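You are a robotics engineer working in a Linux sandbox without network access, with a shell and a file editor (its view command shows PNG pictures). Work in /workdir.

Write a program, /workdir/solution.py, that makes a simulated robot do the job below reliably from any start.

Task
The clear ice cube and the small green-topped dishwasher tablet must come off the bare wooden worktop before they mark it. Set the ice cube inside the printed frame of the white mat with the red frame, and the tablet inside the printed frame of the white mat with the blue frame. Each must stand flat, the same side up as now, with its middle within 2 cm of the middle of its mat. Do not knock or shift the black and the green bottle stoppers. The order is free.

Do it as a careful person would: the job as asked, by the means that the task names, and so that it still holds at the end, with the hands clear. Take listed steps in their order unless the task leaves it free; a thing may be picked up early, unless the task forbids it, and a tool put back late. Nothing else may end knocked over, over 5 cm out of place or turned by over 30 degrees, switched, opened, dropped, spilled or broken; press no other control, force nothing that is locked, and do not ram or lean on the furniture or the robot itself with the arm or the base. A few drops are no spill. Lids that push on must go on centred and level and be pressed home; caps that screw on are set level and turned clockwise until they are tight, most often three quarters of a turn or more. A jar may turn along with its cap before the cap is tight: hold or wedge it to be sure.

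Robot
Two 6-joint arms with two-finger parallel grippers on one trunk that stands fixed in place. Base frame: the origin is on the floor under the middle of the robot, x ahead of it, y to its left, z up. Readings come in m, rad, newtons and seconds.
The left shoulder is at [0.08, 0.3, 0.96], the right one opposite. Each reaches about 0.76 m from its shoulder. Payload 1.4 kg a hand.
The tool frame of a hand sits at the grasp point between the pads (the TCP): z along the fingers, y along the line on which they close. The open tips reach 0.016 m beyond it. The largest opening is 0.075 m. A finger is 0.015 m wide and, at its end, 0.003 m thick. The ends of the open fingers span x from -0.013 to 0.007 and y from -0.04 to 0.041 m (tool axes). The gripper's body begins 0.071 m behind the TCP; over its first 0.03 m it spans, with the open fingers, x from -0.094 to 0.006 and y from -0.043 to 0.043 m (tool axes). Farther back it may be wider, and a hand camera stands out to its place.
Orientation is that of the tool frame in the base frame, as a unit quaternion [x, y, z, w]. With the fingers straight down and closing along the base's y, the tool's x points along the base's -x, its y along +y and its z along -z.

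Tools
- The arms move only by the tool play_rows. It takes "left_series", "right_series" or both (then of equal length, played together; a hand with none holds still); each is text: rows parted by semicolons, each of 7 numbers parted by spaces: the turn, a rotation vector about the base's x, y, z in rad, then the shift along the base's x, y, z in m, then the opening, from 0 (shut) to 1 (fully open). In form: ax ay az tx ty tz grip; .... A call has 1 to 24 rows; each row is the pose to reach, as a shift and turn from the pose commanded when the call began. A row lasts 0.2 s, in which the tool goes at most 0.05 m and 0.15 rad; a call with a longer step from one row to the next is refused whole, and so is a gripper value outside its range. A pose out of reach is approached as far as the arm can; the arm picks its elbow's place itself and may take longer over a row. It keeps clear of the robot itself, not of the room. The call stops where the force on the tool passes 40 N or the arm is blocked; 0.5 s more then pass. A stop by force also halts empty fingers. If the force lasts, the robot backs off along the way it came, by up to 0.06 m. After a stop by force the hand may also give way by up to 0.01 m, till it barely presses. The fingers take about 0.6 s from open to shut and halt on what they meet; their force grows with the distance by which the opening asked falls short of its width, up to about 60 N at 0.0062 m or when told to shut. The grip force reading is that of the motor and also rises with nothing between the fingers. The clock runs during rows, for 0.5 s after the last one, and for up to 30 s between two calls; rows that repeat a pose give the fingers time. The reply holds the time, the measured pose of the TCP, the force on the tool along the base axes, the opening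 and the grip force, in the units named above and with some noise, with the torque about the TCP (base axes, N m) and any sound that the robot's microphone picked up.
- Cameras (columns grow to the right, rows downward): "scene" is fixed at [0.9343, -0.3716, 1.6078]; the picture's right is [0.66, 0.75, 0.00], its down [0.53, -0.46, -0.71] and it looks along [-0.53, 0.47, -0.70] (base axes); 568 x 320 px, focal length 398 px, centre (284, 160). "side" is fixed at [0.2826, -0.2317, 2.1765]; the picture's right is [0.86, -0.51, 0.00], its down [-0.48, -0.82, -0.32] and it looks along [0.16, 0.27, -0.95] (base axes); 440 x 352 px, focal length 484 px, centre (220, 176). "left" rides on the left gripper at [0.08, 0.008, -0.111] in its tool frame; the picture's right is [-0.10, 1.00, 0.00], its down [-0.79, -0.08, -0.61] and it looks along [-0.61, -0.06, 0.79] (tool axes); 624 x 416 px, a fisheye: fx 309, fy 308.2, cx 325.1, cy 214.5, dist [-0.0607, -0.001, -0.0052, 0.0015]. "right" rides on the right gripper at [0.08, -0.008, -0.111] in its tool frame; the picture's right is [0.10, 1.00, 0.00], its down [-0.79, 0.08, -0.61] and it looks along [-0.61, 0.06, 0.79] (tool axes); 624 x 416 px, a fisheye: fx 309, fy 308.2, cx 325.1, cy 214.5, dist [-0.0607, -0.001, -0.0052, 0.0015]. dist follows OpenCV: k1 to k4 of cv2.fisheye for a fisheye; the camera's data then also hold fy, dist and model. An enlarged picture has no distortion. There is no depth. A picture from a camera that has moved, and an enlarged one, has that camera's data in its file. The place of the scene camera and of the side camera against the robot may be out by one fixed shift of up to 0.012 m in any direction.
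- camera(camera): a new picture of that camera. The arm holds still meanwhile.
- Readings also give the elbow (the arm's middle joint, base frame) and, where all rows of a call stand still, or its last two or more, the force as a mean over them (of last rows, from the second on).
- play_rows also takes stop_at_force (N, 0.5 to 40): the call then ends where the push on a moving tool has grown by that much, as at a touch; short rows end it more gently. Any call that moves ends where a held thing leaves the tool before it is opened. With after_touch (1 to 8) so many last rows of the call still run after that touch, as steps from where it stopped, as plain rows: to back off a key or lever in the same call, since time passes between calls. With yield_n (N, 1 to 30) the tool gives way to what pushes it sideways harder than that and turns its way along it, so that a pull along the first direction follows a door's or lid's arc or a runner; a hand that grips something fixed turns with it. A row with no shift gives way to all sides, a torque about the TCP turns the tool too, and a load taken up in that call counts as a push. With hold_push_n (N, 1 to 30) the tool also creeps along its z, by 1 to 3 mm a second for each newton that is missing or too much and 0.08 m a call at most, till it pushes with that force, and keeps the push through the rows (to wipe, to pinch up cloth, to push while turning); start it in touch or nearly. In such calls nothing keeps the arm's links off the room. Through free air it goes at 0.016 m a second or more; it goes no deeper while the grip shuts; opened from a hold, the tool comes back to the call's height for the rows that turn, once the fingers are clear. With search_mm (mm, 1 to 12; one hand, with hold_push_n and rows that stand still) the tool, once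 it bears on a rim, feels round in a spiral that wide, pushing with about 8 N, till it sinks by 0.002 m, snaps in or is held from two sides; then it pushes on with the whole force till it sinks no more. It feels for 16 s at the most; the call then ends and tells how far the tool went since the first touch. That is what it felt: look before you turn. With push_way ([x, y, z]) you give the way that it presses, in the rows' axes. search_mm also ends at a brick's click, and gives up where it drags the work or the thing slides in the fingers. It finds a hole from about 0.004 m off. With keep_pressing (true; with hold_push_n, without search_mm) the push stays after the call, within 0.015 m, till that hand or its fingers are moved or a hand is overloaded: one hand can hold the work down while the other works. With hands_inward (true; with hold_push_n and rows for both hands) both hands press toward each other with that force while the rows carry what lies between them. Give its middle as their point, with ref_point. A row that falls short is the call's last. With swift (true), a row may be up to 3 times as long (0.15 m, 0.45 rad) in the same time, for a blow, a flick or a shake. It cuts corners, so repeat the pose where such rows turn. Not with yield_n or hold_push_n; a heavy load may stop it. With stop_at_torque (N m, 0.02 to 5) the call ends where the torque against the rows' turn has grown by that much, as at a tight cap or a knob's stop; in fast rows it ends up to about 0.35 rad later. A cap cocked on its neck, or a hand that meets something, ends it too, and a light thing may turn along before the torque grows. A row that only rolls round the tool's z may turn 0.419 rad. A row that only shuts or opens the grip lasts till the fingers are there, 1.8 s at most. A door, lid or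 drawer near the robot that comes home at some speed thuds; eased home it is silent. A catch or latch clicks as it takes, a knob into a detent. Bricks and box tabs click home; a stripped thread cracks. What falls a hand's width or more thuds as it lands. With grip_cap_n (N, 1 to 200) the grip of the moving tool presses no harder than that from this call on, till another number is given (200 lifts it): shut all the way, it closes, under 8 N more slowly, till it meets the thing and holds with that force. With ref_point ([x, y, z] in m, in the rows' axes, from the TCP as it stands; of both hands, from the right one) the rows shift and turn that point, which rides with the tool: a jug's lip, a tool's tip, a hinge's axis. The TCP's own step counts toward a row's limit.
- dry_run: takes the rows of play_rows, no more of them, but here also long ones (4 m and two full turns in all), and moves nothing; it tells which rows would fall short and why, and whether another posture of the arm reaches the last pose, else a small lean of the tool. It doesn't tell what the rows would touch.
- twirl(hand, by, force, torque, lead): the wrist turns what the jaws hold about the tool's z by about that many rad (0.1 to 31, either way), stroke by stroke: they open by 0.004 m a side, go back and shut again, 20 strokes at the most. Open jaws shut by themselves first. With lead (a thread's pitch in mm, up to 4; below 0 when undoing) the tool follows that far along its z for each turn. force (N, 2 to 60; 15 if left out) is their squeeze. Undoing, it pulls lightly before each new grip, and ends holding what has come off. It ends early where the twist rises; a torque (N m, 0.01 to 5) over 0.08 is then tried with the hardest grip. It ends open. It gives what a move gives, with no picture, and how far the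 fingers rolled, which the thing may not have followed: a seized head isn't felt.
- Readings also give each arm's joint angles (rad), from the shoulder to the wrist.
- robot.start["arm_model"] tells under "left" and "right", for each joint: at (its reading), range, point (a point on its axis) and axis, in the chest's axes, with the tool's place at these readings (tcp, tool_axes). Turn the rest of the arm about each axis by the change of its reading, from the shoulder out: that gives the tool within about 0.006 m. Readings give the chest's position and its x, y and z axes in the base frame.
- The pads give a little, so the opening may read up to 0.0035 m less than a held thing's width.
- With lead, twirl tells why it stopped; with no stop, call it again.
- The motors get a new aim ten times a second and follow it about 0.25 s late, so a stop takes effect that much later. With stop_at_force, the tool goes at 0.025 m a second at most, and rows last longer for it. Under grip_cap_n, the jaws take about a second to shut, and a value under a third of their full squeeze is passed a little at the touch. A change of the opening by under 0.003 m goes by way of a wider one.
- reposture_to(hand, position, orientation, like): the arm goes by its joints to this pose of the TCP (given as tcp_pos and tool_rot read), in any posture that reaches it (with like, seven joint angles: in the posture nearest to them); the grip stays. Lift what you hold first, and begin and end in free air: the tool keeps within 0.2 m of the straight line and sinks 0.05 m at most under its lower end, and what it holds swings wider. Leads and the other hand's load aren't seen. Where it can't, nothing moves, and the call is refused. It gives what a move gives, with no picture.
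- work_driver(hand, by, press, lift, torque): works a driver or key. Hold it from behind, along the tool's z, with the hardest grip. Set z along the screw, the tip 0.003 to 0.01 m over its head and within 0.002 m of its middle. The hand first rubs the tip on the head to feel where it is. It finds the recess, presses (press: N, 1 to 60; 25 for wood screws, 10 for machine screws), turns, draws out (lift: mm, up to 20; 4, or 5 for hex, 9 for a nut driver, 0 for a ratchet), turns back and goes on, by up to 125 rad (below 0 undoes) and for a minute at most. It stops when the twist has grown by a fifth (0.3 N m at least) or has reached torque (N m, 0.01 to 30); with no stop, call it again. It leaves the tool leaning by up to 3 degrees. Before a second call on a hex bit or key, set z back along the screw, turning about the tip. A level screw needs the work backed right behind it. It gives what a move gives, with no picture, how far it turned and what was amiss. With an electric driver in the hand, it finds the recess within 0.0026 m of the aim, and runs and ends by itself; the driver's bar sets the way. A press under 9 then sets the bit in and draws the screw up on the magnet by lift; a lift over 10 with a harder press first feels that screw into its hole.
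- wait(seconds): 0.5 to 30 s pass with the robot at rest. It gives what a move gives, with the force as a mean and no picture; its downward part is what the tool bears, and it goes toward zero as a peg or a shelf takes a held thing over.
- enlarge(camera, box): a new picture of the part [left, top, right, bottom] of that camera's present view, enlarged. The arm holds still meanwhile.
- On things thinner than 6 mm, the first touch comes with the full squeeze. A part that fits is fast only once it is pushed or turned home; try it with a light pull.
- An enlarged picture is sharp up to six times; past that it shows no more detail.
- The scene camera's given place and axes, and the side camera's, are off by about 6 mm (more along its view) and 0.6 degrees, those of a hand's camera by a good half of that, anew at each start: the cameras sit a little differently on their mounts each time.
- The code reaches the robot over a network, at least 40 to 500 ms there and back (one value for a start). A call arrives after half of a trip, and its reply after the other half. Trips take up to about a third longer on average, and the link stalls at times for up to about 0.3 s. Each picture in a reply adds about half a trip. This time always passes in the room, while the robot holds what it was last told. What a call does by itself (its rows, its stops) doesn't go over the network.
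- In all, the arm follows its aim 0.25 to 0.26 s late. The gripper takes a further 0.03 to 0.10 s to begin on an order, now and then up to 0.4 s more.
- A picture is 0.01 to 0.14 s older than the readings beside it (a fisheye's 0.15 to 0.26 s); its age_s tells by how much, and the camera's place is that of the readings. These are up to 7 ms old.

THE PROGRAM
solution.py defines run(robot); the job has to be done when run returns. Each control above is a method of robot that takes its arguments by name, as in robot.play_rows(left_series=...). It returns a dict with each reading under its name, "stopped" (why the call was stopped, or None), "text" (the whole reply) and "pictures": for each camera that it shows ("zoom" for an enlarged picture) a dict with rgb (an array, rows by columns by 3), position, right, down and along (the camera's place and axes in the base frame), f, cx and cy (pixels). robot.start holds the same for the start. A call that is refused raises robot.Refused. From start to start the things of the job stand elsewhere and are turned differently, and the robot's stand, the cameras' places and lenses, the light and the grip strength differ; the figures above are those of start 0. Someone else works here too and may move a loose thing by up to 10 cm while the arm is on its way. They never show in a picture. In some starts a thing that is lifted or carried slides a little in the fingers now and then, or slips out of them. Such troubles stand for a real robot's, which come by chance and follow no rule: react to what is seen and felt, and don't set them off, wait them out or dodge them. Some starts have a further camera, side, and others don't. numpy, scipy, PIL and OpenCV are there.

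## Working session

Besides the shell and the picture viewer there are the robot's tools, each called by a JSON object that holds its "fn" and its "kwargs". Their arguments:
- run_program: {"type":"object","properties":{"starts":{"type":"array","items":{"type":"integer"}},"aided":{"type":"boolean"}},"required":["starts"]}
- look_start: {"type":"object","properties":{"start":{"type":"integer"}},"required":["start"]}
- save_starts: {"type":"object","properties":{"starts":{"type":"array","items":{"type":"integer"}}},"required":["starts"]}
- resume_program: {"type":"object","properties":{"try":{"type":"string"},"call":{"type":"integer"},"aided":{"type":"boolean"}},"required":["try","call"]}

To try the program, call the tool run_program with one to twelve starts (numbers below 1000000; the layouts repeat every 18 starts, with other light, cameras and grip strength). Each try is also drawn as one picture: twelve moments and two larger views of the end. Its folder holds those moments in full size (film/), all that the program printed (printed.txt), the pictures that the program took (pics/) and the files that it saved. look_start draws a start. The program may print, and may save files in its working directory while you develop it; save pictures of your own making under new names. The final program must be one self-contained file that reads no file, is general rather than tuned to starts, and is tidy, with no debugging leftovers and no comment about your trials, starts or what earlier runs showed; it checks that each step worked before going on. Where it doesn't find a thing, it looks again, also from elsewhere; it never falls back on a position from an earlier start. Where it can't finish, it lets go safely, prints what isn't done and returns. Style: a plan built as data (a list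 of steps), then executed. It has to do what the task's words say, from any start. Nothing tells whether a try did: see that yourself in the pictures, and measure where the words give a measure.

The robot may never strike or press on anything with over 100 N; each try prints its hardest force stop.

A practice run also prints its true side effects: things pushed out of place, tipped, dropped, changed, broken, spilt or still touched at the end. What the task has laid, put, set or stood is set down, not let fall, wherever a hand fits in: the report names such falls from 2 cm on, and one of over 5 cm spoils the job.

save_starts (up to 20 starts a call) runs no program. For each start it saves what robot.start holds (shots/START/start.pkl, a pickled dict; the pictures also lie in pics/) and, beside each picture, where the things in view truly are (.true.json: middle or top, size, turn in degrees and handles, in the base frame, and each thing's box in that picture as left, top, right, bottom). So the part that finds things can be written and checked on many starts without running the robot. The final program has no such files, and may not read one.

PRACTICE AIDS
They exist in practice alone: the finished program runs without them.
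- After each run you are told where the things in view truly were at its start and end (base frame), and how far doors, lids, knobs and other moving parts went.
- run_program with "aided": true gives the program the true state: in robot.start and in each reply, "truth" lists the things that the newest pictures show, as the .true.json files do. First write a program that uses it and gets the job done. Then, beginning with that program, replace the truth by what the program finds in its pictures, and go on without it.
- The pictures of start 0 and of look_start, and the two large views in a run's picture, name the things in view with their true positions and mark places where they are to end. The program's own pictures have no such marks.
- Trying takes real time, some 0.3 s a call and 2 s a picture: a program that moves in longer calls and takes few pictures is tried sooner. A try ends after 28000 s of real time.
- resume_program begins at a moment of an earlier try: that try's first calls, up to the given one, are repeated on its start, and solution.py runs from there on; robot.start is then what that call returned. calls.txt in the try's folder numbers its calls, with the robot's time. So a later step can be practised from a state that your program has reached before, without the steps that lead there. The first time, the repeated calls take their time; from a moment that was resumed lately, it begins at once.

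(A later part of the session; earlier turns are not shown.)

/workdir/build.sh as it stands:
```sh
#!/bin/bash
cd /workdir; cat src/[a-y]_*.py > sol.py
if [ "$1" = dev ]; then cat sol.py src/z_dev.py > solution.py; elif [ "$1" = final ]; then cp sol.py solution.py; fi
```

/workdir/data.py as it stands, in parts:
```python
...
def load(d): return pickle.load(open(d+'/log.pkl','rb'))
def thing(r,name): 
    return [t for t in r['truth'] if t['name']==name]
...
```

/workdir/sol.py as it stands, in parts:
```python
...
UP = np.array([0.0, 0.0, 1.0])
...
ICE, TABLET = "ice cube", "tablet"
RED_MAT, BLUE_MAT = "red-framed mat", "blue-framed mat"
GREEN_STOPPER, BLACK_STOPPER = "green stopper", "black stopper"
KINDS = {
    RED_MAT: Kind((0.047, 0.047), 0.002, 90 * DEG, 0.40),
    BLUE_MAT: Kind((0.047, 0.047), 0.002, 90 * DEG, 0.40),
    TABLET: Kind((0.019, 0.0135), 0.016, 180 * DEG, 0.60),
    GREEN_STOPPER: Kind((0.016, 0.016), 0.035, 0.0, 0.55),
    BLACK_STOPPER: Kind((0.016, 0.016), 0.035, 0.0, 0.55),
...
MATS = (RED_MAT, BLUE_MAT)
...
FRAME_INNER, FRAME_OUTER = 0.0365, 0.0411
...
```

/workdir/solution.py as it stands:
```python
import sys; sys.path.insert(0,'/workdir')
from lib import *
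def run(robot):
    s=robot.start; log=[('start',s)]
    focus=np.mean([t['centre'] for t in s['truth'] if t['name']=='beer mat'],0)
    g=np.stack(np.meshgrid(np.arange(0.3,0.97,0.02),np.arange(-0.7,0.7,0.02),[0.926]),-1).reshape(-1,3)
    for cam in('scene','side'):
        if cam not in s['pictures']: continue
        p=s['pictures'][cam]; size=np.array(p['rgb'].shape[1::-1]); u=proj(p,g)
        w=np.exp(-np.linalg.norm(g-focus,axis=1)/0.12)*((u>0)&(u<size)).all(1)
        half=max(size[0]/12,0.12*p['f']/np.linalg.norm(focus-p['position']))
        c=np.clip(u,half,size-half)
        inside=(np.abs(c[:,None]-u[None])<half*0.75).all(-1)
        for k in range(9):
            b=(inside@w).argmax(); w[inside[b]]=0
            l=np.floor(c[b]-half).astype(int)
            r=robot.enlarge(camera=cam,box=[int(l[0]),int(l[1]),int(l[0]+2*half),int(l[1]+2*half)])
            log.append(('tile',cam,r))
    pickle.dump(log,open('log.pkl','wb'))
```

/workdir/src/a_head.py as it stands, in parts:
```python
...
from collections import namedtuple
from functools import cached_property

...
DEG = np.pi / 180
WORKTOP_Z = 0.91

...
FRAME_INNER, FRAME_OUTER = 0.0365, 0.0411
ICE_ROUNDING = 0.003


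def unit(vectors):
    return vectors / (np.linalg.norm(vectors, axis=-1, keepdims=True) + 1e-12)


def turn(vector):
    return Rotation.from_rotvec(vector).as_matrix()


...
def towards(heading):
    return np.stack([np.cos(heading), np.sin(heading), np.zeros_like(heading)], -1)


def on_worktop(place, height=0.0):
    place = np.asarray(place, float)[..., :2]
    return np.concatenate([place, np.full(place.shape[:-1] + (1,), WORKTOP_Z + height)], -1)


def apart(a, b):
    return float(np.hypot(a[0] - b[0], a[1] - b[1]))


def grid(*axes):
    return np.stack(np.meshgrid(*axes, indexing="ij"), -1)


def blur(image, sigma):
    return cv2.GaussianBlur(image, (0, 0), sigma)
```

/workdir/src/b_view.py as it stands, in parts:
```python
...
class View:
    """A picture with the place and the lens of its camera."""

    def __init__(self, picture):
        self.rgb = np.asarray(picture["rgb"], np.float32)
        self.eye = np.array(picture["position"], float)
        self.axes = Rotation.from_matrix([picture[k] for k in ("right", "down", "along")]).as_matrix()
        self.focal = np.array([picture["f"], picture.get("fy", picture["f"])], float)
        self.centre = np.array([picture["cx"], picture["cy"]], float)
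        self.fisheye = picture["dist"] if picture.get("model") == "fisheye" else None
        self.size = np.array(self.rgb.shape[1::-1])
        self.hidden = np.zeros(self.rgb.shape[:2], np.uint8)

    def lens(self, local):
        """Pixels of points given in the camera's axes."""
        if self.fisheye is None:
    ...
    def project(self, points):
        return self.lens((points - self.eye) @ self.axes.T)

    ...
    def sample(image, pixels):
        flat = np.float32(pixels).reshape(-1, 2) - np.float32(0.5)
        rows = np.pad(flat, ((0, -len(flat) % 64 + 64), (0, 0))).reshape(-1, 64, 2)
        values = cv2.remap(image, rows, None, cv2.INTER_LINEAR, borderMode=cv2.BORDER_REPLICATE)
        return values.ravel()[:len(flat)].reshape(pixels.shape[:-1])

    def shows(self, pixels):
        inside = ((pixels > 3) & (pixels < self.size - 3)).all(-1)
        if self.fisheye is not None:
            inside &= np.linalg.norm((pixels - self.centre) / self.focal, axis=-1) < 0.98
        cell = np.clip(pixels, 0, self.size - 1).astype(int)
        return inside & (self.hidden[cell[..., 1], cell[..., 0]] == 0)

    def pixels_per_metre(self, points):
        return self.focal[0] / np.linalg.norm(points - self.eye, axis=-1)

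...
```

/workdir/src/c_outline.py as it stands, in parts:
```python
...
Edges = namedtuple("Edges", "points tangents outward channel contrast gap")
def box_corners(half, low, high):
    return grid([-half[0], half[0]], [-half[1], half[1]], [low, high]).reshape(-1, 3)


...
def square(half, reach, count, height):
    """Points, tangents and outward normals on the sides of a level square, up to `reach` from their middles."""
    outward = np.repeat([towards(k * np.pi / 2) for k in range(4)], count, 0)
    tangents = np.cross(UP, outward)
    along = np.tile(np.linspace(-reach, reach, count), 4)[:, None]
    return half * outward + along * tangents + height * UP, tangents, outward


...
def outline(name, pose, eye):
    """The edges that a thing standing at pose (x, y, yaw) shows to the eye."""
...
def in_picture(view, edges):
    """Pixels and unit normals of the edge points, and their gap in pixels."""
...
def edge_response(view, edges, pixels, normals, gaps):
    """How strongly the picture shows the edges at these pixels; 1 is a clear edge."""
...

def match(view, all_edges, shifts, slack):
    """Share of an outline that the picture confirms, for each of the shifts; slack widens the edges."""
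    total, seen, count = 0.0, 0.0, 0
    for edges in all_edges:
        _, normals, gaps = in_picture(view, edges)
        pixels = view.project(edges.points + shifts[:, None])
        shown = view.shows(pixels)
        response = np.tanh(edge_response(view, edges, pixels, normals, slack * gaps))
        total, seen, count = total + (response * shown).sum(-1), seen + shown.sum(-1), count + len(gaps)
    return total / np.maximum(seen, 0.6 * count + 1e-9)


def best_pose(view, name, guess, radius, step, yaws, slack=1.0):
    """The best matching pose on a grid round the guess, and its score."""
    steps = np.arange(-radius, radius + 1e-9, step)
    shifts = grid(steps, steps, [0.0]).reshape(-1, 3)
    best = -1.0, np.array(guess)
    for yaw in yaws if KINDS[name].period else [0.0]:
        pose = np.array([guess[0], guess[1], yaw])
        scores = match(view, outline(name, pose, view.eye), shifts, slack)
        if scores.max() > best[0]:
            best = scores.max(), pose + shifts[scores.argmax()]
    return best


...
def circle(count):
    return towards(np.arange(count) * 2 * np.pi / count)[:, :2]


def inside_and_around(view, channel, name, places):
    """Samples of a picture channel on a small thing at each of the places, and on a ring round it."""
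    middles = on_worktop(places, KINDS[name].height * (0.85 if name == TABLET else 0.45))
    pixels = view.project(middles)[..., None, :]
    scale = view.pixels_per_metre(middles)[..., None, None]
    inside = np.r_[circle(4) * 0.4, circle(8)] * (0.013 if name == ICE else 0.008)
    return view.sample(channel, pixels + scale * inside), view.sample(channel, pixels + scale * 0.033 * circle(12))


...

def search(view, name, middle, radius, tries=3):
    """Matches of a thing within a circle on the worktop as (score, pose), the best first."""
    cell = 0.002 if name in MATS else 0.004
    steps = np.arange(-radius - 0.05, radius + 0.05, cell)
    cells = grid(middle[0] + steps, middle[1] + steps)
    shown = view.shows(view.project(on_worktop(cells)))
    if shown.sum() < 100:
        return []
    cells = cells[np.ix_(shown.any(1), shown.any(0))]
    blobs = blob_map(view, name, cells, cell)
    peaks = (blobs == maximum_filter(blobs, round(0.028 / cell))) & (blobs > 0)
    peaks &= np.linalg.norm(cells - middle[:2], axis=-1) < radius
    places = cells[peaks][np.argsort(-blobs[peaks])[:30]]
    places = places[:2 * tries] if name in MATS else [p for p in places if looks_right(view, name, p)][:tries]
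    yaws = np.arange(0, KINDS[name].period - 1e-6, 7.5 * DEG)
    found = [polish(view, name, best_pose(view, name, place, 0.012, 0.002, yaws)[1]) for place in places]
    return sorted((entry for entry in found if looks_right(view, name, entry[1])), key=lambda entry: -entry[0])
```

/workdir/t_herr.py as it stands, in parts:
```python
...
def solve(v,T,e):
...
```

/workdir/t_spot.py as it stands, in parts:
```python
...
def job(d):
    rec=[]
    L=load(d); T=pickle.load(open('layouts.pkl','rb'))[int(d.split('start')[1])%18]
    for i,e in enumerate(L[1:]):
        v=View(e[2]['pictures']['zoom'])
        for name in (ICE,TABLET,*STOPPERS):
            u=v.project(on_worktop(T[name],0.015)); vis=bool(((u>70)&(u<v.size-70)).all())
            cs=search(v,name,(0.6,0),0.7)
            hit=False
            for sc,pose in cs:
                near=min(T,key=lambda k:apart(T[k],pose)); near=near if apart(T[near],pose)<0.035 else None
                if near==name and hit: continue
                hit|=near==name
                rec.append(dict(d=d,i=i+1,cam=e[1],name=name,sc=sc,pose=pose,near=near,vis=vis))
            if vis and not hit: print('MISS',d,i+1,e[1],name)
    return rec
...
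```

View /workdir/v/a.png

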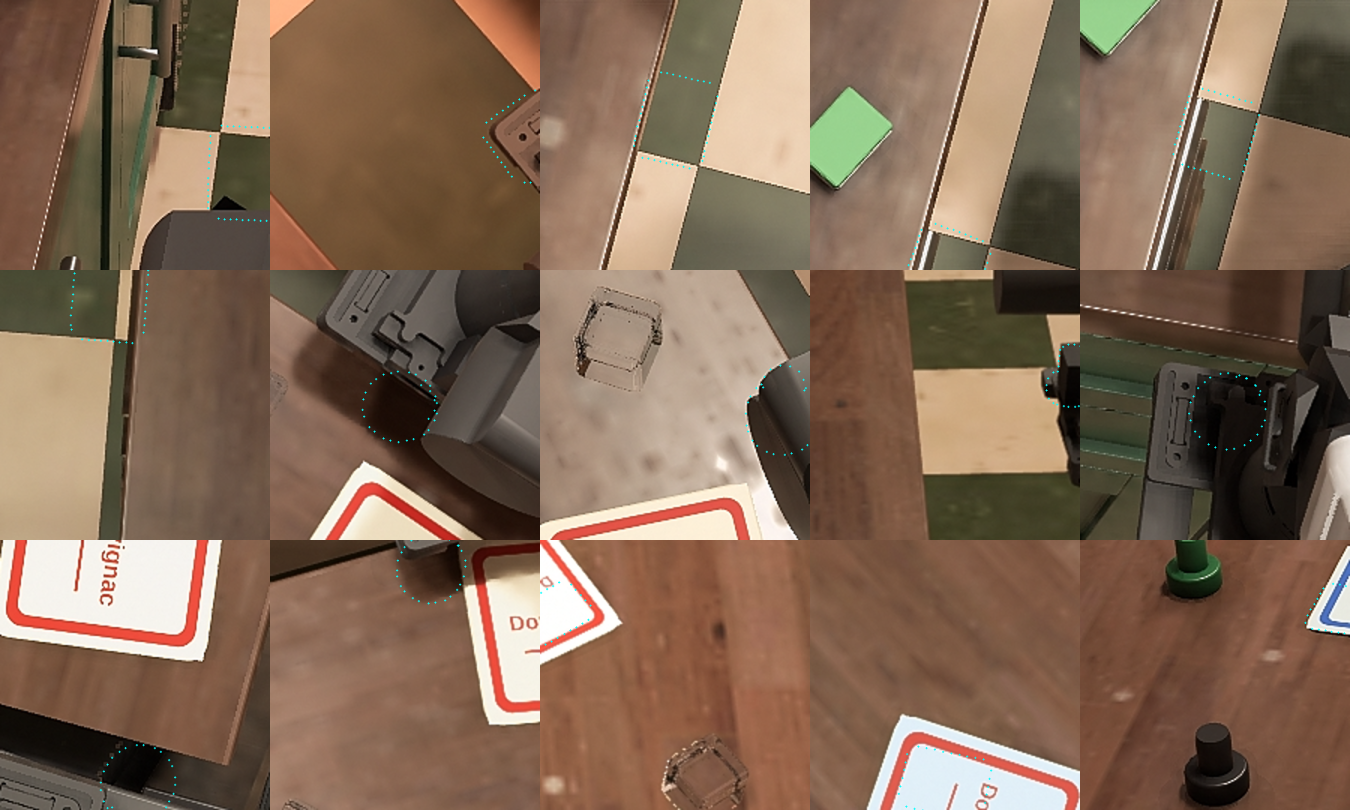

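```bash
cd /workdir; python3 - <<'E'
s=open('src/c_outline.py').read()
a=s.index('def inside_and_around'); b=s.index('def search(')
s=s[:a]+'''def rings(view, name, places, radii):
    """Pixels on rings of these radii round the middle of a small thing at each of the places."""
    middles = on_worktop(places, KINDS[name].height * (0.85 if name == TABLET else 0.45))
    offsets = np.multiply.outer(radii, circle(12)) * view.pixels_per_metre(middles)[..., None, None, None]
    return view.project(middles)[..., None, None, :] + offsets


def blob_map(view, name, cells, cell):
    """A cheap measure, over a grid on the worktop, of where a thing may be."""
    points = on_worktop(cells, KINDS[name].height / 2)
    shown = view.shows(view.project(points))
    if name in MATS:
        light = view.sample(view.light, view.project(points))
        ink = np.minimum(cv2.morphologyEx(light, cv2.MORPH_BLACKHAT, np.ones((7, 7))), 0.4) * shown
        paper = cv2.morphologyEx(light, cv2.MORPH_CLOSE, np.ones((7, 7)))
        ink *= np.clip((paper - blur(light, 0.08 / cell) + 0.1) / 0.3, 0, 1)
        radius = np.linalg.norm(grid(*[np.arange(-28, 29) * cell] * 2), axis=-1)
        return cv2.filter2D(ink, -1, np.float32((radius > 0.037) & (radius < 0.05)))
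    channel = view.detail if name == ICE else view.dark if name == BLACK_STOPPER else view.green
    smooth = blur(channel, 0.002 * np.median(view.pixels_per_metre(points[shown])))
    radii = [0.011, 0.015, 0.019, 0.033] if name == ICE else [0.007, 0.033]
    samples = view.sample(smooth, rings(view, name, cells, radii))
    inside, around = np.sort(samples[..., :-1, :].max(-2), -1), np.sort(samples[..., -1, :], -1)
    return (inside[..., :6].mean(-1) - around[..., 5:9].mean(-1)) * shown


def looks_right(view, name, pose):
    """Colour checks that tell things of a like outline apart."""
    if name in MATS:
        frame, paper = (view.project(square(half, 0.026, 6, 0.002)[0] @ turn(pose[2] * UP).T + on_worktop(pose))
                        for half in ((FRAME_INNER + FRAME_OUTER) / 2, 0.031))
        tints = (view.sample(view.blue, frame) - view.sample(view.blue, paper))[view.shows(frame)]
        return len(tints) > 0 and np.mean(tints) * (1 if name == BLUE_MAT else -1) > 0.02
    pixels = rings(view, name, pose, [0.004, 0.008, 0.029, 0.034])
    colours = np.stack([view.sample(channel, pixels) for channel in (view.light, view.green, view.blue)], -1)
    around = colours[2:][view.shows(pixels[2:])]
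    if len(around) < 12 or not view.shows(pixels[:2]).all():
        return False
    wood = np.median(around, 0)
    plain = np.mean((np.abs(around - wood) < [0.45, 0.06, 0.09]).all(-1))
    lighter, greener, _ = np.median(colours[:2], (0, 1)) - wood
    on_wood = plain > 0.6 and -0.33 < wood[1] < -0.02 and -0.5 < wood[2] < -0.04
    return on_wood and {ICE: abs(lighter) < 0.3 and abs(greener) < 0.07,
                        TABLET: lighter > -0.25 and greener > 0.1,
                        GREEN_STOPPER: lighter < 0.25 and greener > 0.17,
                        BLACK_STOPPER: lighter + 0.9 < 9 * greener < 1.6 and lighter < -0.15}[name]


'''+s[b:]
s=s.replace("def match(view, all_edges, shifts, slack):","def match(view, all_edges, shifts, slack):").replace("0.6 * count","0.85 * count")
open('src/c_outline.py','w').write(s)
E
./build.sh; export OMP_NUM_THREADS=1; time python3 t_spot.py
```

```text
MISS runs/007_start29 2 scene tablet
black stopper 27 [0.5  0.53 0.62 0.64 0.65 0.66 0.68 0.68 0.69 0.7  0.72 0.75] 0.8019049167633057
  FP 0.59 18 18 None [0.29 0.36]
  FP 0.46 18 6 None [ 0.42 -0.23]
  FP 0.46 22 1 None [0.4  0.15]
  FP 0.42 22 3 None [ 0.24 -0.04]
  FP 0.42 22 1 None [0.36 0.06]
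  FP 0.42 21 8 None [ 0.41 -0.24]
green stopper 27 [0.71 0.71 0.85 0.86 0.88 0.89 0.89 0.9  0.9  0.91 0.91 0.93] 0.9344812208606351
  FP 0.46 20 10 tablet [0.6  0.03]
  FP 0.45 25 2 tablet [ 0.58 -0.04]
  FP 0.40 22 10 tablet [0.53 0.04]
  FP 0.39 22 12 tablet [0.53 0.04]
  FP 0.39 29 10 tablet [0.54 0.19]
  FP 0.38 29 14 tablet [0.54 0.19]
ice cube 27 [0.73 0.76 0.76 0.79 0.79 0.8  0.81 0.87 0.89 0.89 0.89 0.89] 0.8943250726663811
  FP 0.80 19 17 None [ 0.3  -0.26]
  FP 0.73 24 3 None [0.53 0.28]
  FP 0.73 28 12 None [0.43 0.26]
  FP 0.68 28 5 None [ 0.41 -0.44]
  FP 0.66 20 17 None [0.31 0.  ]
  FP 0.65 27 2 None [0.48 0.06]
tablet 29 [0.82 0.85 0.9  0.9  0.93 0.93 0.94 0.94 0.94 0.94 0.94 0.94] 0.9581366221110026
  FP 0.65 29 5 red-framed mat [0.6  0.28]
  FP 0.60 18 10 green stopper [0.61 0.  ]
  FP 0.58 23 1 None [0.57 0.21]
  FP 0.57 26 17 green stopper [ 0.43 -0.61]
  FP 0.56 29 8 None [ 0.56 -0.02]
  FP 0.56 25 10 green stopper [ 0.67 -0.03]
real	0m37.871s
user	1m10.962s
sys	0m0.807s
```

```bash
cd /workdir; python3 - <<'E'
import pickle,numpy as np
s=pickle.load(open('shots/0/start.pkl','rb'))
print([k for k in s])
m=s['arm_model']['left']
for k,v in m.items(): print(k,v)
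print({k:(v if k!='rgb' else v.shape) for k,v in s['pictures']['left'].items()})
from data import *
L=load('runs/006_start0')
r=[e for e in L if e[0]=='move'][2][2]; print({k:v for k,v in r.items() if k!='truth'})
E
```

```text
['stopped', 'text', 'time', 'left_tcp_pos', 'left_tool_rot', 'left_ft_force', 'left_moment', 'left_gripper_width', 'left_gripper_force', 'left_joint angles', 'left_elbow', 'right_tcp_pos', 'right_tool_rot', 'right_ft_force', 'right_moment', 'right_gripper_width', 'right_gripper_force', 'right_joint angles', 'right_elbow', 'chest position', 'chest axes', 'pictures', 'arm_model']
at [0.00454, 0.46548, 0.0, 1.62665, 1.04615, 1.56486, -0.00454]
range [[-2.58309, 3.01942], [-1.53589, 2.05949], [0.0, 0.0], [0.03491, 3.05433], [-1.53589, 1.53589], [0.03491, 3.10669], [-2.05949, 2.05949]]
point [[0.06, 0.3, -0.0409], [0.08, 0.2999, 0.0], [0.08, 0.2999, 0.0], [0.1985, 0.2994, 0.2359], [0.4408, 0.2983, 0.166], [0.4806, 0.2981, 0.0921], [0.4412, 0.2981, 0.0567]]
axis [[0.0, 0.0, -1.0], [0.0045, 1.0, 0.0], [0.0, 0.0, 0.0], [0.0045, 1.0, 0.0], [0.0045, 1.0, 0.0], [1.0, -0.0045, 0.0035], [-0.0034, 0.006, 1.0]]
slides [False, False, False, False, False, False, False]
tcp [0.3977, 0.2977, -0.0745]
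tool_axes [[-1.0, 0.0089, -0.0035], [0.009, 0.9999, -0.006], [0.0034, -0.006, -1.0]]
{'position': array([0.3162, 0.3058, 0.9956]), 'right': array([ 0.1077,  0.9942, -0.0061]), 'down': array([ 0.7829, -0.081 ,  0.6169]), 'along': array([ 0.6128, -0.0713, -0.787 ]), 'f': 309.0, 'cx': 325.1, 'cy': 214.5, 'fy': 308.2, 'dist': array([-0.0607, -0.001 , -0.0052,  0.0015]), 'model': 'fisheye', 'age_s': 0.223, 'rgb': (416, 624, 3)}
{'stopped': None, 'text': "time: 12.1\nleft_tcp_pos: [0.5167, 0.2872, 0.9797]\nleft_tool_rot: [0.014, 0.963, -0.003, 0.269]\nleft_ft_force: [-1.5, 0.1, 1.1]\nleft_mean force: [-0.9, 0.48, 1.5]\nleft_moment: [-0.04, 0.03, -0.04]\nleft_gripper_width: 0.0751\nleft_gripper_force: 0.0\nleft_joint angles: [0.028, 0.379, 0.0, 1.422, 0.796, 1.571, -0.002]\nleft_elbow: [0.1766, 0.2955, 1.204]\nright_tcp_pos: [0.3968, -0.3009, 0.8845]\nright_tool_rot: [-0.001, 1.0, -0.001, 0.0]\nright_ft_force: [0.0, 0.2, 0.9]\nright_mean force: [-0.28, 0.18, 0.15]\nright_moment: [-0.01, 0.01, -0.01]\nright_gripper_width: 0.0751\nright_gripper_force: 0.0\nright_joint angles: [-0.002, 0.466, 0.0, 1.63, 1.044, 1.573, -0.003]\nright_elbow: [0.1991, -0.2978, 1.1953]\nleft joints allow a turn about the tool's z of: [2.094, -2.094]\nchest position: [0.0002, 0.0002, 0.9599]\nchest axes: [[1.0, 0.0, 0.0], [0.0, 1.0, 0.0], [0.0, 0.0, 1.0]]", 'time': 12.1, 'left_tcp_pos': [0.5167, 0.2872, 0.9797], 'left_tool_rot': [0.014, 0.963, -0.003, 0.269], 'left_ft_force': [-1.5, 0.1, 1.1], 'left_mean force': [-0.9, 0.48, 1.5], 'left_moment': [-0.04, 0.03, -0.04], 'left_gripper_width': 0.0751, 'left_gripper_force': 0.0, 'left_joint angles': [0.028, 0.379, 0.0, 1.422, 0.796, 1.571, -0.002], 'left_elbow': [0.1766, 0.2955, 1.204], 'right_tcp_pos': [0.3968, -0.3009, 0.8845], 'right_tool_rot': [-0.001, 1.0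, -0.001, 0.0], 'right_ft_force': [0.0, 0.2, 0.9], 'right_mean force': [-0.28, 0.18, 0.15], 'right_moment': [-0.01, 0.01, -0.01], 'right_gripper_width': 0.0751, 'right_gripper_force': 0.0, 'right_joint angles': [-0.002, 0.466, 0.0, 1.63, 1.044, 1.573, -0.003], 'right_elbow': [0.1991, -0.2978, 1.1953], "left joints allow a turn about the tool's z of": [2.094, -2.094], 'chest position': [0.0002, 0.0002, 0.9599], 'chest axes': [[1.0, 0.0, 0.0], [0.0, 1.0, 0.0], [0.0, 0.0, 1.0]], 'pictures': {}}
```

```bash
cd /workdir; python3 - <<'E'
s=open('src/a_head.py').read()
a=s.index('Kind = '); b=s.index('MATS = ')
s=s[:a]+'''# Half sizes, height and yaw symmetry; the pixels per metre needed to find it; the outline scores that
# confirm it where it is expected and that settle a search for it.
Kind = namedtuple("Kind", "half height period resolution fair sure")
ICE, TABLET = "ice cube", "tablet"
RED_MAT, BLUE_MAT = "red-framed mat", "blue-framed mat"
GREEN_STOPPER, BLACK_STOPPER = "green stopper", "black stopper"
KINDS = {
    TABLET: Kind((0.019, 0.0135), 0.016, 180 * DEG, 600, 0.65, 0.78),
    GREEN_STOPPER: Kind((0.016, 0.016), 0.035, 0.0, 600, 0.52, 0.68),
    RED_MAT: Kind((0.047, 0.047), 0.002, 90 * DEG, 200, 0.40, 0.55),
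    BLUE_MAT: Kind((0.047, 0.047), 0.002, 90 * DEG, 200, 0.40, 0.55),
    BLACK_STOPPER: Kind((0.016, 0.016), 0.035, 0.0, 600, 0.45, 0.62),
    ICE: Kind((0.016, 0.016), 0.032, 90 * DEG, 1400, 0.50, 0.76),
}
'''+s[b:]
s=s.replace('''ICE_ROUNDING = 0.003
''','''ICE_ROUNDING = 0.003
MAT_THICKNESS = KINDS[RED_MAT].height


class Setback(Exception):
    """A step did not work out, so the rest of the plan has to be made anew."""
''')
s=s.replace("def grid(",'''def size_of(name):
    return float(np.hypot(*KINDS[name].half)) if KINDS[name].period else KINDS[name].half[0]


def grid(''')
open('src/a_head.py','w').write(s)

s=open('src/b_view.py').read()
s=s.replace('''    def __init__(self, picture):
''','''    def __init__(self, picture, camera):
        self.camera = camera
''').replace('''        self.hidden = np.zeros(self.rgb.shape[:2], np.uint8)
''','''        self.hidden = np.zeros(self.rgb.shape[:2], np.uint8)
        self.given_eye, self.given_axes = self.eye, self.axes
        self.pivot, self.frame = self.eye, self.axes.T
''').replace('''    def pixels_per_metre(''','''    def hide(self, points):
        """Marks what lies behind the solid spanned by these points as not seen."""
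        pixels = np.clip(self.project(points), -4000, 4000)
        cv2.fillConvexPoly(self.hidden, cv2.convexHull(np.int32(pixels)), 1)

    def pixels_per_metre(''')
open('src/b_view.py','w').write(s)

s=open('src/c_outline.py').read()
s=s.replace("def match(view, all_edges, shifts, slack):","def match(view, all_edges, shifts, slack, needed):")
s=s.replace('''for each of the shifts; slack widens the edges."""''','''for each of the shifts.

    Slack widens the edges; where less than the needed share of them is in view, the rest counts as missing.
    """''')
s=s.replace("0.85 * count","needed * count")
s=s.replace("yaws, slack=1.0):","yaws, slack=1.0, needed=0.85):").replace("shifts, slack)\n","shifts, slack, needed)\n")
s=s.replace('''    lighter, greener, _ =''','''    clear = np.mean((np.abs(colours[:2] - wood) < [0.45, 0.06, 0.09]).all(-1))
    lighter, greener, _ =''').replace("ICE: abs(lighter) < 0.3 and abs(greener) < 0.07","ICE: abs(lighter) < 0.3 and clear > 0.7")
open('src/c_outline.py','w').write(s)
E
cat > src/d_belief.py <<'E'


# ---------------------------------------------------------------- what is known

class Belief:
    """The things' poses and the cameras' errors (shift and turn), with their joint uncertainty."""

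    def __init__(self):
        self.slots, self.mean, self.spread = {}, np.zeros(0), np.zeros((0, 0))
        self.known = set()

    def __getitem__(self, key):
        return self.mean[self.slots[key]].copy()

    def reset(self, key, value, sigmas):
        if key not in self.slots:
            self.slots[key] = slice(len(self.mean), len(self.mean) + len(value))
            self.mean, self.spread = np.pad(self.mean, (0, len(value))), np.pad(self.spread, (0, len(value)))
        slot = self.slots[key]
        self.mean[slot] = value
        self.spread[slot, :] = self.spread[:, slot] = 0
        self.loosen(key, sigmas)

    def loosen(self, key, sigmas):
        self.spread[self.slots[key], self.slots[key]] += np.diag(np.square(sigmas))

    def place(self, name, pose, sigma):
        self.reset(name, pose, [sigma, sigma, 8 * DEG])
        self.known.add(name)

    def aim(self, view):
        """Puts the view's camera where it is believed to be."""
        error = self[view.camera]
        spin = turn(view.frame @ error[3:])
        view.eye = view.pivot + view.frame @ error[:3] + spin @ (view.given_eye - view.pivot)
        view.axes = view.given_axes @ spin.T

    def slopes(self, view, name, points, directions):
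        """How far a thing's points go along these directions in the picture for each change of the belief."""
        nudged = view.project(points[:, None] + 1e-4 * np.eye(3)) - view.project(points)[:, None]
        pull = np.sum(nudged * directions[:, None], -1) / 1e-4
        rows = np.zeros((len(points), len(self.mean)))
        rows[:, self.slots[name]] = np.c_[pull[:, :2], np.cross(points - on_worktop(self[name]), pull)[:, 2]]
        rows[:, self.slots[view.camera]] = -np.c_[pull @ view.frame, np.cross(points - view.pivot, pull) @ view.frame]
        return rows

    def doubt(self, view, name):
        """Standard error, on the worktop, of the place where the view is expected to show a thing."""
        rows = self.slopes(view, name, np.array([on_worktop(self[name])] * 2), np.eye(2))
        rows = np.linalg.solve(rows[:, self.slots[name]][:, :2], rows)
        return np.sqrt(np.linalg.eigvalsh(rows @ self.spread @ rows.T)[-1])

    def edge_misses(self, view, name, reach):
        """Slopes, misses in pixels and weights of a thing's edge points against the edges nearby."""
        parts = []
        scale = view.pixels_per_metre(on_worktop(self[name]))
        sigma = np.hypot(0.5, (0.0009 if name == ICE else 0.0004) * scale)
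        offsets = np.linspace(-1, 1, 25) * max(reach * scale, 1.5)
        for edges in outline(name, self[name], view.eye):
            pixels, normals, gaps = in_picture(view, edges)
            narrow = np.broadcast_to(gaps if name == ICE else np.minimum(gaps, 1.2), (len(offsets), len(gaps)))
            response = edge_response(view, edges, pixels + offsets[:, None, None] * normals, normals, narrow)
            misses = offsets[response.argmax(0)]
            usable = view.shows(pixels) & (response.max(0) > 0.3)
            weights = usable * 8 / len(gaps) / (sigma ** 2 + (misses * 0.001 / reach) ** 2)
            parts.append((self.slopes(view, name, edges.points, normals), misses, weights))
        return [np.concatenate(part) for part in zip(*parts)]

    def fuse(self, view, name, seen, least_score):
        """Takes in a thing's outline, which the view shows near the pose `seen`, if it fits well enough."""
        def marks(pose):
            return np.repeat(on_worktop(pose[:2] + 0.012 * towards(pose[2] + np.array([0, np.pi]))[:, :2]), 2, 0)

        prior, information = self.mean.copy(), np.linalg.inv(self.spread)
        directions, goal = np.tile(np.eye(2), (2, 1)), view.project(marks(seen))
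        for reach in (None, None, None, 0.003, 0.002, 0.0012, 0.0012):
            if reach:
                rows, misses, weights = self.edge_misses(view, name, reach)
            else:
                points = marks(self[name])
                rows, weights = self.slopes(view, name, points, directions), np.ones(4)
                misses = np.sum((goal - view.project(points)) * directions, -1)
            hessian = information + rows.T @ (rows * weights[:, None])
            self.mean += np.linalg.solve(hessian, rows.T @ (weights * misses) - information @ (self.mean - prior))
            self.aim(view)
        score = match(view, outline(name, self[name], view.eye), np.zeros((1, 3)), 0.6, 0.45)[0]
        surprise = (self.mean - prior) @ information @ (self.mean - prior)
        fits = score >= least_score and surprise < 40
        if fits:
            self.spread = np.linalg.inv(hessian)
        else:
            self.mean = prior
            self.aim(view)
        return fits

    def in_view(self, view, name):
        """Whether the view shows enough of a thing's expected place to tell if it is there."""
        pose = self[name]
        middle = on_worktop(pose, KINDS[name].height / 2)
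        steep = (view.eye[2] - middle[2]) / np.linalg.norm(view.eye - middle) > 0.4
        if not steep or view.pixels_per_metre(middle) < KINDS[name].resolution:
            return False
        points = np.concatenate([edges.points for edges in outline(name, pose, view.eye)])
        return view.shows(view.project(points)).mean() > (0.45 if name in MATS else 0.7)

    def mat_under(self, name):
        return next((mat for mat in MATS if mat != name and mat in self.known and apart(self[mat], self[name]) < 0.07), None)

    def track(self, view, name):
        """Looks for a thing where it is expected, and takes in what is seen of it."""
        pose, radius = self[name], np.clip(3 * self.doubt(view, name), 0.006, 0.054)
        yaw_steps = np.ceil(np.sqrt(np.diag(self.spread)[self.slots[name]][2]) / (3 * DEG)) + 1
        yaws = pose[2] + 5 * DEG * np.arange(-yaw_steps, yaw_steps + 1)
        score, seen = best_pose(view, name, pose, radius, 0.002 if radius > 0.015 else 0.001, yaws, needed=0.45)
        plausible = (name not in MATS and self.mat_under(name)) or looks_right(view, name, seen)
        return bool(plausible) and score > KINDS[name].fair / 2 and self.fuse(view, name, seen, KINDS[name].fair)
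E
cat > src/e_arm.py <<'E'


# ---------------------------------------------------------------- the arms

Pose = namedtuple("Pose", "tcp frame")
FULL_OPENING = 0.075
ERROR_PIVOT = np.array([0.0, 0.0, -0.12])
# A finger's far and near edges as the hand's camera sees them, in tool axes with y counted from its pad.
FINGER_BACK = np.array([(-0.004, 0, 0.014), (-0.014, 0, 0.002), (-0.025, 0, -0.013), (-0.034, 0, -0.032)])
FINGER_FRONT = np.array([(0.0065, 0.0022, 0.015), (0.0065, 0.0077, -0.012), (0.0065, 0.0155, -0.032),
                         (0.0065, 0.0225, -0.050)])
GRIPPER_BODY = grid([-0.094, 0.009], [-0.064, 0.064], [-0.1, -0.056]).reshape(-1, 3)
HAND_CAMERA, HAND_CAMERA_RADIUS = np.array([0.08, 0.0, -0.111]), 0.018


def tool_frame(heading, lean):
    """Axes of a hand whose fingers close level and lean out from straight down towards the heading."""
    heading, lean = np.broadcast_arrays(heading, lean)
    out, cos, sin = towards(heading), np.cos(lean)[..., None], np.sin(lean)[..., None]
    return np.stack([-cos * out - sin * UP, np.cross(UP, out), sin * out - cos * UP], -1)


def heading_of(frame):
    return np.arctan2(-frame[..., 0, 1], frame[..., 1, 1])


def in_base(pose, points):
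    return pose.tcp[..., None, :] + points @ np.swapaxes(pose.frame, -1, -2)


def along_line(corners, count):
    shares = (np.arange(count)[:, None] + 0.5) / count
    return np.concatenate([a + shares * (b - a) for a, b in zip(corners, corners[1:])])


def on_fingers(points, opening):
    """The points of one finger on both fingers."""
    return [(points + [0, opening / 2, 0]) * [1, side, 1] for side in (1, -1)]


def finger_edges(opening):
    parts = []
    for corners, outward in ((FINGER_BACK, -1), (FINGER_FRONT, 1)):
        for line, side in zip(on_fingers(corners, opening), (1, -1)):
            tangents = np.repeat(unit(np.diff(line, axis=0)), 5, 0)
            parts.append((along_line(line, 5), tangents, np.tile([0.0, side * outward, 0.0], (len(tangents), 1))))
    return Edges(*[np.concatenate(part) for part in zip(*parts)], "dark", 0.6, 0.0008)


class Arm:
    """One arm with its hand camera. Poses are true ones: the believed error of the readings is allowed for."""

    def __init__(self, robot, side, belief):
        self.robot, self.side, self.belief = robot, side, belief
        self.readings = robot.start
        self.opening = self.width
        self.load = None
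        belief.reset(side, np.zeros(6), [0.004, 0.004, 0.003, 2.5 * DEG, 3 * DEG, 2 * DEG])

        view, pose = View(robot.start["pictures"][side], side), self.read_pose
        self.camera_place, self.camera_axes = (view.eye - pose.tcp) @ pose.frame, view.axes @ pose.frame
        self.mount_error, self.mount_score = np.zeros(3), 0.45

        model = robot.start["arm_model"][side]
        chest = np.array(robot.start["chest position"])
        joints, roll_axis = np.array(model["point"]) + chest, np.array(model["axis"][6])
        wrist = joints[6] + roll_axis * ((joints[5] - joints[6]) @ roll_axis)
        self.base, self.shoulder = joints[0], (apart(joints[0], joints[1]), joints[1][2])
        self.links = np.linalg.norm(np.diff([joints[1], joints[3], joints[4], wrist], axis=0), axis=-1)
        self.wrist = np.array(model["tool_axes"]) @ (wrist - chest - model["tcp"])

    @property
    def read_pose(self):
        frame = Rotation.from_quat(self.readings[f"{self.side}_tool_rot"]).as_matrix()
        return Pose(np.array(self.readings[f"{self.side}_tcp_pos"]), frame)

    @property
    def width(self):
        return self.readings[f"{self.side}_gripper_width"]

    @property
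    def error(self):
        """Shift and turn, in tool axes, from the pose that is read to the true one."""
        error = self.belief[self.side]
        spin = turn(error[3:])
        return error[:3] + ERROR_PIVOT - spin @ ERROR_PIVOT, spin

    @property
    def pose(self):
        (tcp, frame), (shift, spin) = self.read_pose, self.error
        return Pose(tcp + frame @ shift, frame @ spin)

    def as_read(self, pose):
        shift, spin = self.error
        frame = pose.frame @ spin.T
        return Pose(pose.tcp - frame @ shift, frame)

    def bearing(self, places):
        offset = np.asarray(places)[..., :2] - self.base[:2]
        return np.arctan2(offset[..., 1], offset[..., 0])

    def spare_reach(self, pose):
        """How much farther the arm could stretch at this pose; below zero where it can't take the pose."""
        tcp, frame = self.as_read(pose)
        upper, fore, hand = self.links
        wrist, fingers = tcp + frame @ self.wrist, frame[..., 2]
        out = towards(self.bearing(wrist))
        pitch = np.arctan2(np.sum(fingers * out, -1), -fingers[..., 2])
        far = np.sum((wrist - self.base) * out, -1) - self.shoulder[0] - hand * np.sin(pitch)
        high = wrist[..., 2] + hand * np.cos(pitch) - self.shoulder[1]
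        span = np.hypot(far, high)
        slope = np.arctan2(high, far) - np.arccos(np.clip((span ** 2 + fore ** 2 - upper ** 2) / (2 * span * fore), -1, 1))
        allowed = (np.abs(slope + np.pi / 2 - pitch) < 1.72) & (span > 0.14)
        return np.where(allowed, upper + fore - span, -1.0)

    def play(self, rows, **options):
        """Plays rows of (turn, shift) from the pose now commanded."""
        before, grip = self.read_pose, np.clip(self.opening / FULL_OPENING, 0, 1)
        series = "; ".join(" ".join(f"{value:.5f}" for value in (*row, grip)) for row in rows)
        self.readings = self.robot.play_rows(**{f"{self.side}_series": series}, **options)
        travel = np.linalg.norm(self.read_pose.tcp - before.tcp)
        self.belief.loosen(self.side, [0.0004 + 0.004 * travel, 0.0008 + 0.012 * travel, 0.0004 + 0.004 * travel]
                           + [(0.08 + 1.2 * travel) * DEG] * 3)
        if self.readings["stopped"] and "short" not in self.readings["stopped"]:
            raise Setback(f"the {self.side} arm was stopped: {self.readings['stopped']}")

    def way_to(self, pose):
        now, goal = self.read_pose, self.as_read(pose)
        return np.r_[Rotation.from_matrix(goal.frame @ now.frame.T).as_rotvec(), goal.tcp - now.tcp]

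    def move(self, pose, pace=0.03):
        """Goes straight to the pose, easing in and out, by about `pace` a row."""
        way = self.way_to(pose)
        count = int(np.ceil(max(np.linalg.norm(way[:3]) / 0.085, np.linalg.norm(way[3:]) / pace, 0.5)))
        shares = np.r_[0, 0.5 - 0.5 * np.cos(np.pi * np.arange(1, count + 1) / count), 1]
        for first in range(0, count + 1, 24):
            self.play(np.outer(shares[first + 1:first + 25] - shares[first], way))

    def settle(self, pose, tolerance, pace=0.012, tries=4):
        """Goes to the pose, and makes up for what the soft joints leave short. Returns the miss."""
        for _ in range(tries):
            way = self.way_to(pose)
            if np.linalg.norm(way[3:]) < tolerance and np.linalg.norm(way[:3]) < 2.5 * DEG:
                break
            self.move(pose, pace)
        return np.linalg.norm(self.way_to(pose)[3:])

    def set_opening(self, opening, **options):
        self.opening = opening
        self.play(np.zeros((4, 6)), **options)

    def view(self, picture):
        """A picture of the hand's camera, with the gripper and its load masked out."""
        view = View(picture, self.side)
        frame = view.axes.T @ self.camera_axes
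        pose = Pose(view.eye - frame @ self.camera_place, frame)
        if view.fisheye is not None and self.load is None and self.mount_score < 0.7:
            self.check_mount(view, pose)
        view.eye = view.given_eye = view.eye + frame @ self.mount_error
        view.pivot, view.frame = pose.tcp + frame @ ERROR_PIVOT, frame
        for finger in on_fingers(np.stack([FINGER_BACK, FINGER_FRONT], 1), self.width):
            for part in np.r_[finger[:-1], finger[1:]].reshape(2, -1, 2, 3).swapaxes(0, 1):
                view.hide(in_base(pose, (part.reshape(-1, 1, 3) + box_corners((0.002, 0.002), -0.002, 0.002)).reshape(-1, 3)))
        view.hide(in_base(pose, GRIPPER_BODY))
        if self.load is not None:
            view.hide(in_base(pose, self.load.corners))
        self.belief.aim(view)
        return view

    def check_mount(self, view, pose):
        """Finds how the camera sits on its mount from where it shows the fingers."""
        edges = finger_edges(self.width)
        edges = edges._replace(points=in_base(pose, edges.points), tangents=edges.tangents @ pose.frame.T,
                               outward=edges.outward @ pose.frame.T)
        best = np.zeros(3)
        for step, slack in ((0.0012, 1.6), (0.0002, 0.6)):
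            steps = np.arange(-8, 9) * step
            errors = best + grid(steps, steps, 1.6 * steps).reshape(-1, 3) @ view.axes
            scores = match(view, [edges], -errors, slack, 0.85)
            best = errors[scores.argmax()]
        if scores.max() > self.mount_score:
            self.mount_error, self.mount_score = best @ pose.frame, scores.max()
E
cat > src/f_eyes.py <<'E'


# ---------------------------------------------------------------- looking

class Eyes:
    """Takes pictures and keeps the belief up to date with them."""

    def __init__(self, robot, belief, arms):
        self.robot, self.belief, self.arms = robot, belief, arms
        self.fixed = [camera for camera in ("scene", "side") if camera in robot.start["pictures"]]
        for camera in self.fixed:
            belief.reset(camera, np.zeros(6), [0.009, 0.009, 0.012] + [0.7 * DEG] * 3)
        self.mistakes = []

    def view(self, camera, box=None):
        if box is None:
            picture = self.robot.camera(camera=camera)["pictures"][camera]
        else:
            picture = self.robot.enlarge(camera=camera, box=[int(edge) for edge in box])["pictures"]["zoom"]
        if camera in self.arms:
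            return self.arms[camera].view(picture)
        view = View(picture, camera)
        self.belief.aim(view)
        return view

    @staticmethod
    def boxes(view, places, radius):
        """Middles and half sizes of the square parts of a view that show so much round each place."""
        points = on_worktop(places, 0.016)
        half = np.clip(radius * view.pixels_per_metre(points), view.size[0] / 12, view.size[1] / 2.6)[..., None]
        return np.clip(view.project(points), half, view.size - half), half

    def close_up(self, view, place, radius):
        middle, half = self.boxes(view, place, radius)
        return self.view(view.camera, [*(middle - half), *(middle + half)])

    def close_ups(self, view, middle, radius):
        """Enlarged pictures that cover a circle on the worktop, the likeliest parts first."""
        steps = np.linspace(-radius, radius, 41)
        places = grid(middle[0] + steps, middle[1] + steps).reshape(-1, 2)
        distances = np.linalg.norm(places - middle[:2], axis=-1)
        points = on_worktop(places, 0.016)
        pixels = view.project(points)
        wanted = view.shows(pixels) & (distances < radius) & (places[:, 0] > NEAREST_WORKTOP)
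        wanted &= view.eye[2] - WORKTOP_Z > 0.5 * np.linalg.norm(points - view.eye, axis=-1)
        places, pixels, chance = places[wanted], pixels[wanted], np.exp(-distances[wanted] / (0.3 * radius))
        middles, halves = self.boxes(view, places, 0.12)
        margins = 0.03 * view.pixels_per_metre(points[wanted])[:, None]
        covers = (np.abs(middles[:, None] - pixels) < halves[:, None] - margins).all(-1)
        enough = 0.01 * chance.sum()
        while len(places) and (covers @ chance).max() > enough:
            best = (covers @ chance).argmax()
            chance = chance * ~covers[best]
            yield self.close_up(view, places[best], 0.12)

    def is_free(self, name, pose):
        """Whether a match may be this thing: it isn't another one, nor one that proved wrong before."""
        others = [other for other in self.belief.known if other != name and (other in MATS) == (name in MATS)]
        taken = [self.belief[other] for other in others] + [place for other, place in self.mistakes if other == name]
        return all(apart(place, pose) > 0.026 for place in taken)

    def find(self, names, views, middle, radius):
        """Searches the views, in turn, for things within a circle. Returns the names of those found."""
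        best, found = {}, set()

        def accept(name):
            _, pose, view = best.pop(name)
            self.belief.aim(view)
            self.belief.place(name, pose, 0.05)
            self.belief.fuse(view, name, pose, 0.0)
            found.add(name)

        for view in views:
            for name in [name for name in KINDS if name in names and name not in found]:
                if view.pixels_per_metre(on_worktop(middle)) < KINDS[name].resolution:
                    continue
                for score, pose in search(view, name, middle, radius):
                    if score > best.get(name, [KINDS[name].sure - 0.12])[0] and self.is_free(name, pose):
                        best[name] = score, pose, view
                if name in best and best[name][0] > KINDS[name].sure:
                    accept(name)
            if found >= set(names):
                break
        for name in list(best):
            accept(name)
        return found

    def views_of(self, cameras, middle, radius):
        for camera in cameras:
            view = self.view(camera)
            yield view
            yield from self.close_ups(view, middle, radius)

    def survey(self, cameras):
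        """Searches the whole worktop for the things whose place is not known."""
        belief = self.belief
        if set(MATS) - belief.known:
            self.find(set(MATS) - belief.known, map(self.view, cameras), WORKTOP_MIDDLE, 0.62)
        if set(KINDS) - belief.known:
            middle = np.mean([belief[mat][:2] for mat in MATS if mat in belief.known] or [WORKTOP_MIDDLE], 0)
            self.find(set(KINDS) - belief.known, self.views_of(cameras, middle, 0.5), middle, 0.55)

    def look(self, arm, needed):
        """Updates the things in the hand's view; those that aren't in their place are sought nearby.

        Returns the names of the things that were seen; the needed ones are sought with all cameras.
        """
        belief, view = self.belief, self.view(arm.side)
        seen, missed = set(), set()
        for name in KINDS:
            if name not in belief.known or (arm.load is not None and name == arm.load.name):
                continue
            own_view = view
            if name == ICE:
                if apart(belief[ICE], view.eye) > 0.25 or not view.shows(view.project(on_worktop(belief[ICE], 0.016))):
                    continue
                own_view = self.close_up(view, belief[ICE], 0.04 + 2 * belief.doubt(view, ICE))
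            if belief.in_view(own_view, name):
                (seen if belief.track(own_view, name) else missed).add(name)
        for name in [name for name in KINDS if name in (missed | set(needed)) - seen]:
            place = belief[name]
            belief.aim(view)
            views = chain([view], self.close_ups(view, place, 0.13) if name == ICE else [])
            if self.find({name}, views, place, 0.13):
                seen.add(name)
            elif name in needed:
                self.find({name}, self.views_of(self.fixed, place, 0.13), place, 0.13)
        return seen
E
sed -i 's/^from functools import cached_property/from functools import cached_property\nfrom itertools import chain/; s/^WORKTOP_Z = 0.91/WORKTOP_Z = 0.91\nWORKTOP_MIDDLE, NEAREST_WORKTOP = np.array([0.6, 0.0]), 0.28/' src/a_head.py
./build.sh; sed -i "s/View(e\[2\]\['pictures'\]\['zoom'\])/View(e[2]['pictures']['zoom'],e[1])/" t_spot.py; export OMP_NUM_THREADS=1; python3 t_spot.py | grep -A4 -E "MISS|^ice"
cat > t_mats.py <<'E'
from data import *
from sol import *
from multiprocessing import Pool
import time
LAY=pickle.load(open('layouts.pkl','rb'))
def job(n):
    s=pickle.load(open(f'shots/{n}/start.pkl','rb')); T=LAY[n]; out=[]
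    for cam in('scene','side'):
        v=View(s['pictures'][cam],cam)
        for name in MATS:
            c=search(v,name,WORKTOP_MIDDLE,0.62)
            tp=[sc for sc,p in c if apart(p,T[name])<0.04]; fp=[sc for sc,p in c if apart(p,T[name])>=0.04]
            out.append((n,cam,name,max(tp+[0]),max(fp+[0])))
    return out
t=time.time()
R=sum(Pool(2).map(job,sorted(LAY)),[]); print(time.time()-t)
print('low',[(r[0],r[1],r[2][:3],round(float(r[3]),2)) for r in R if r[3]<0.6])
print('fp',[(r[0],r[1],r[2][:3],round(float(r[4]),2)) for r in R if r[4]>0.35]); print(np.median([r[3] for r in R]))
E
python3 t_mats.py
```

```text
MISS runs/007_start29 2 scene tablet
black stopper 27 [0.5  0.53 0.62 0.64 0.65 0.66 0.68 0.68 0.69 0.7  0.72 0.75] 0.8019049167633057
  FP 0.59 18 18 None [0.29 0.36]
  FP 0.46 18 6 None [ 0.42 -0.23]
  FP 0.46 22 1 None [0.4  0.15]
--
ice cube 27 [0.73 0.76 0.76 0.79 0.79 0.8  0.81 0.87 0.89 0.89 0.89 0.89] 0.8943250726663811
  FP 0.80 19 17 None [ 0.3  -0.26]
  FP 0.73 24 3 None [0.53 0.28]
  FP 0.73 28 12 None [0.43 0.26]
  FP 0.66 20 17 None [0.31 0.  ]
35.343571186065674
low []
fp [(0, 'side', 'red', 0.35), (2, 'scene', 'red', 0.37), (2, 'side', 'red', 0.37), (4, 'scene', 'red', 0.41), (4, 'side', 'red', 0.44), (6, 'side', 'red', 0.36), (15, 'scene', 'red', 0.37), (25, 'scene', 'red', 0.41), (25, 'side', 'red', 0.49), (29, 'scene', 'red', 0.35), (29, 'side', 'red', 0.38), (31, 'side', 'red', 0.35), (32, 'scene', 'blu', 0.39), (1003, 'side', 'red', 0.54), (50021, 'scene', 'red', 0.38)]
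0.968052741808769
```

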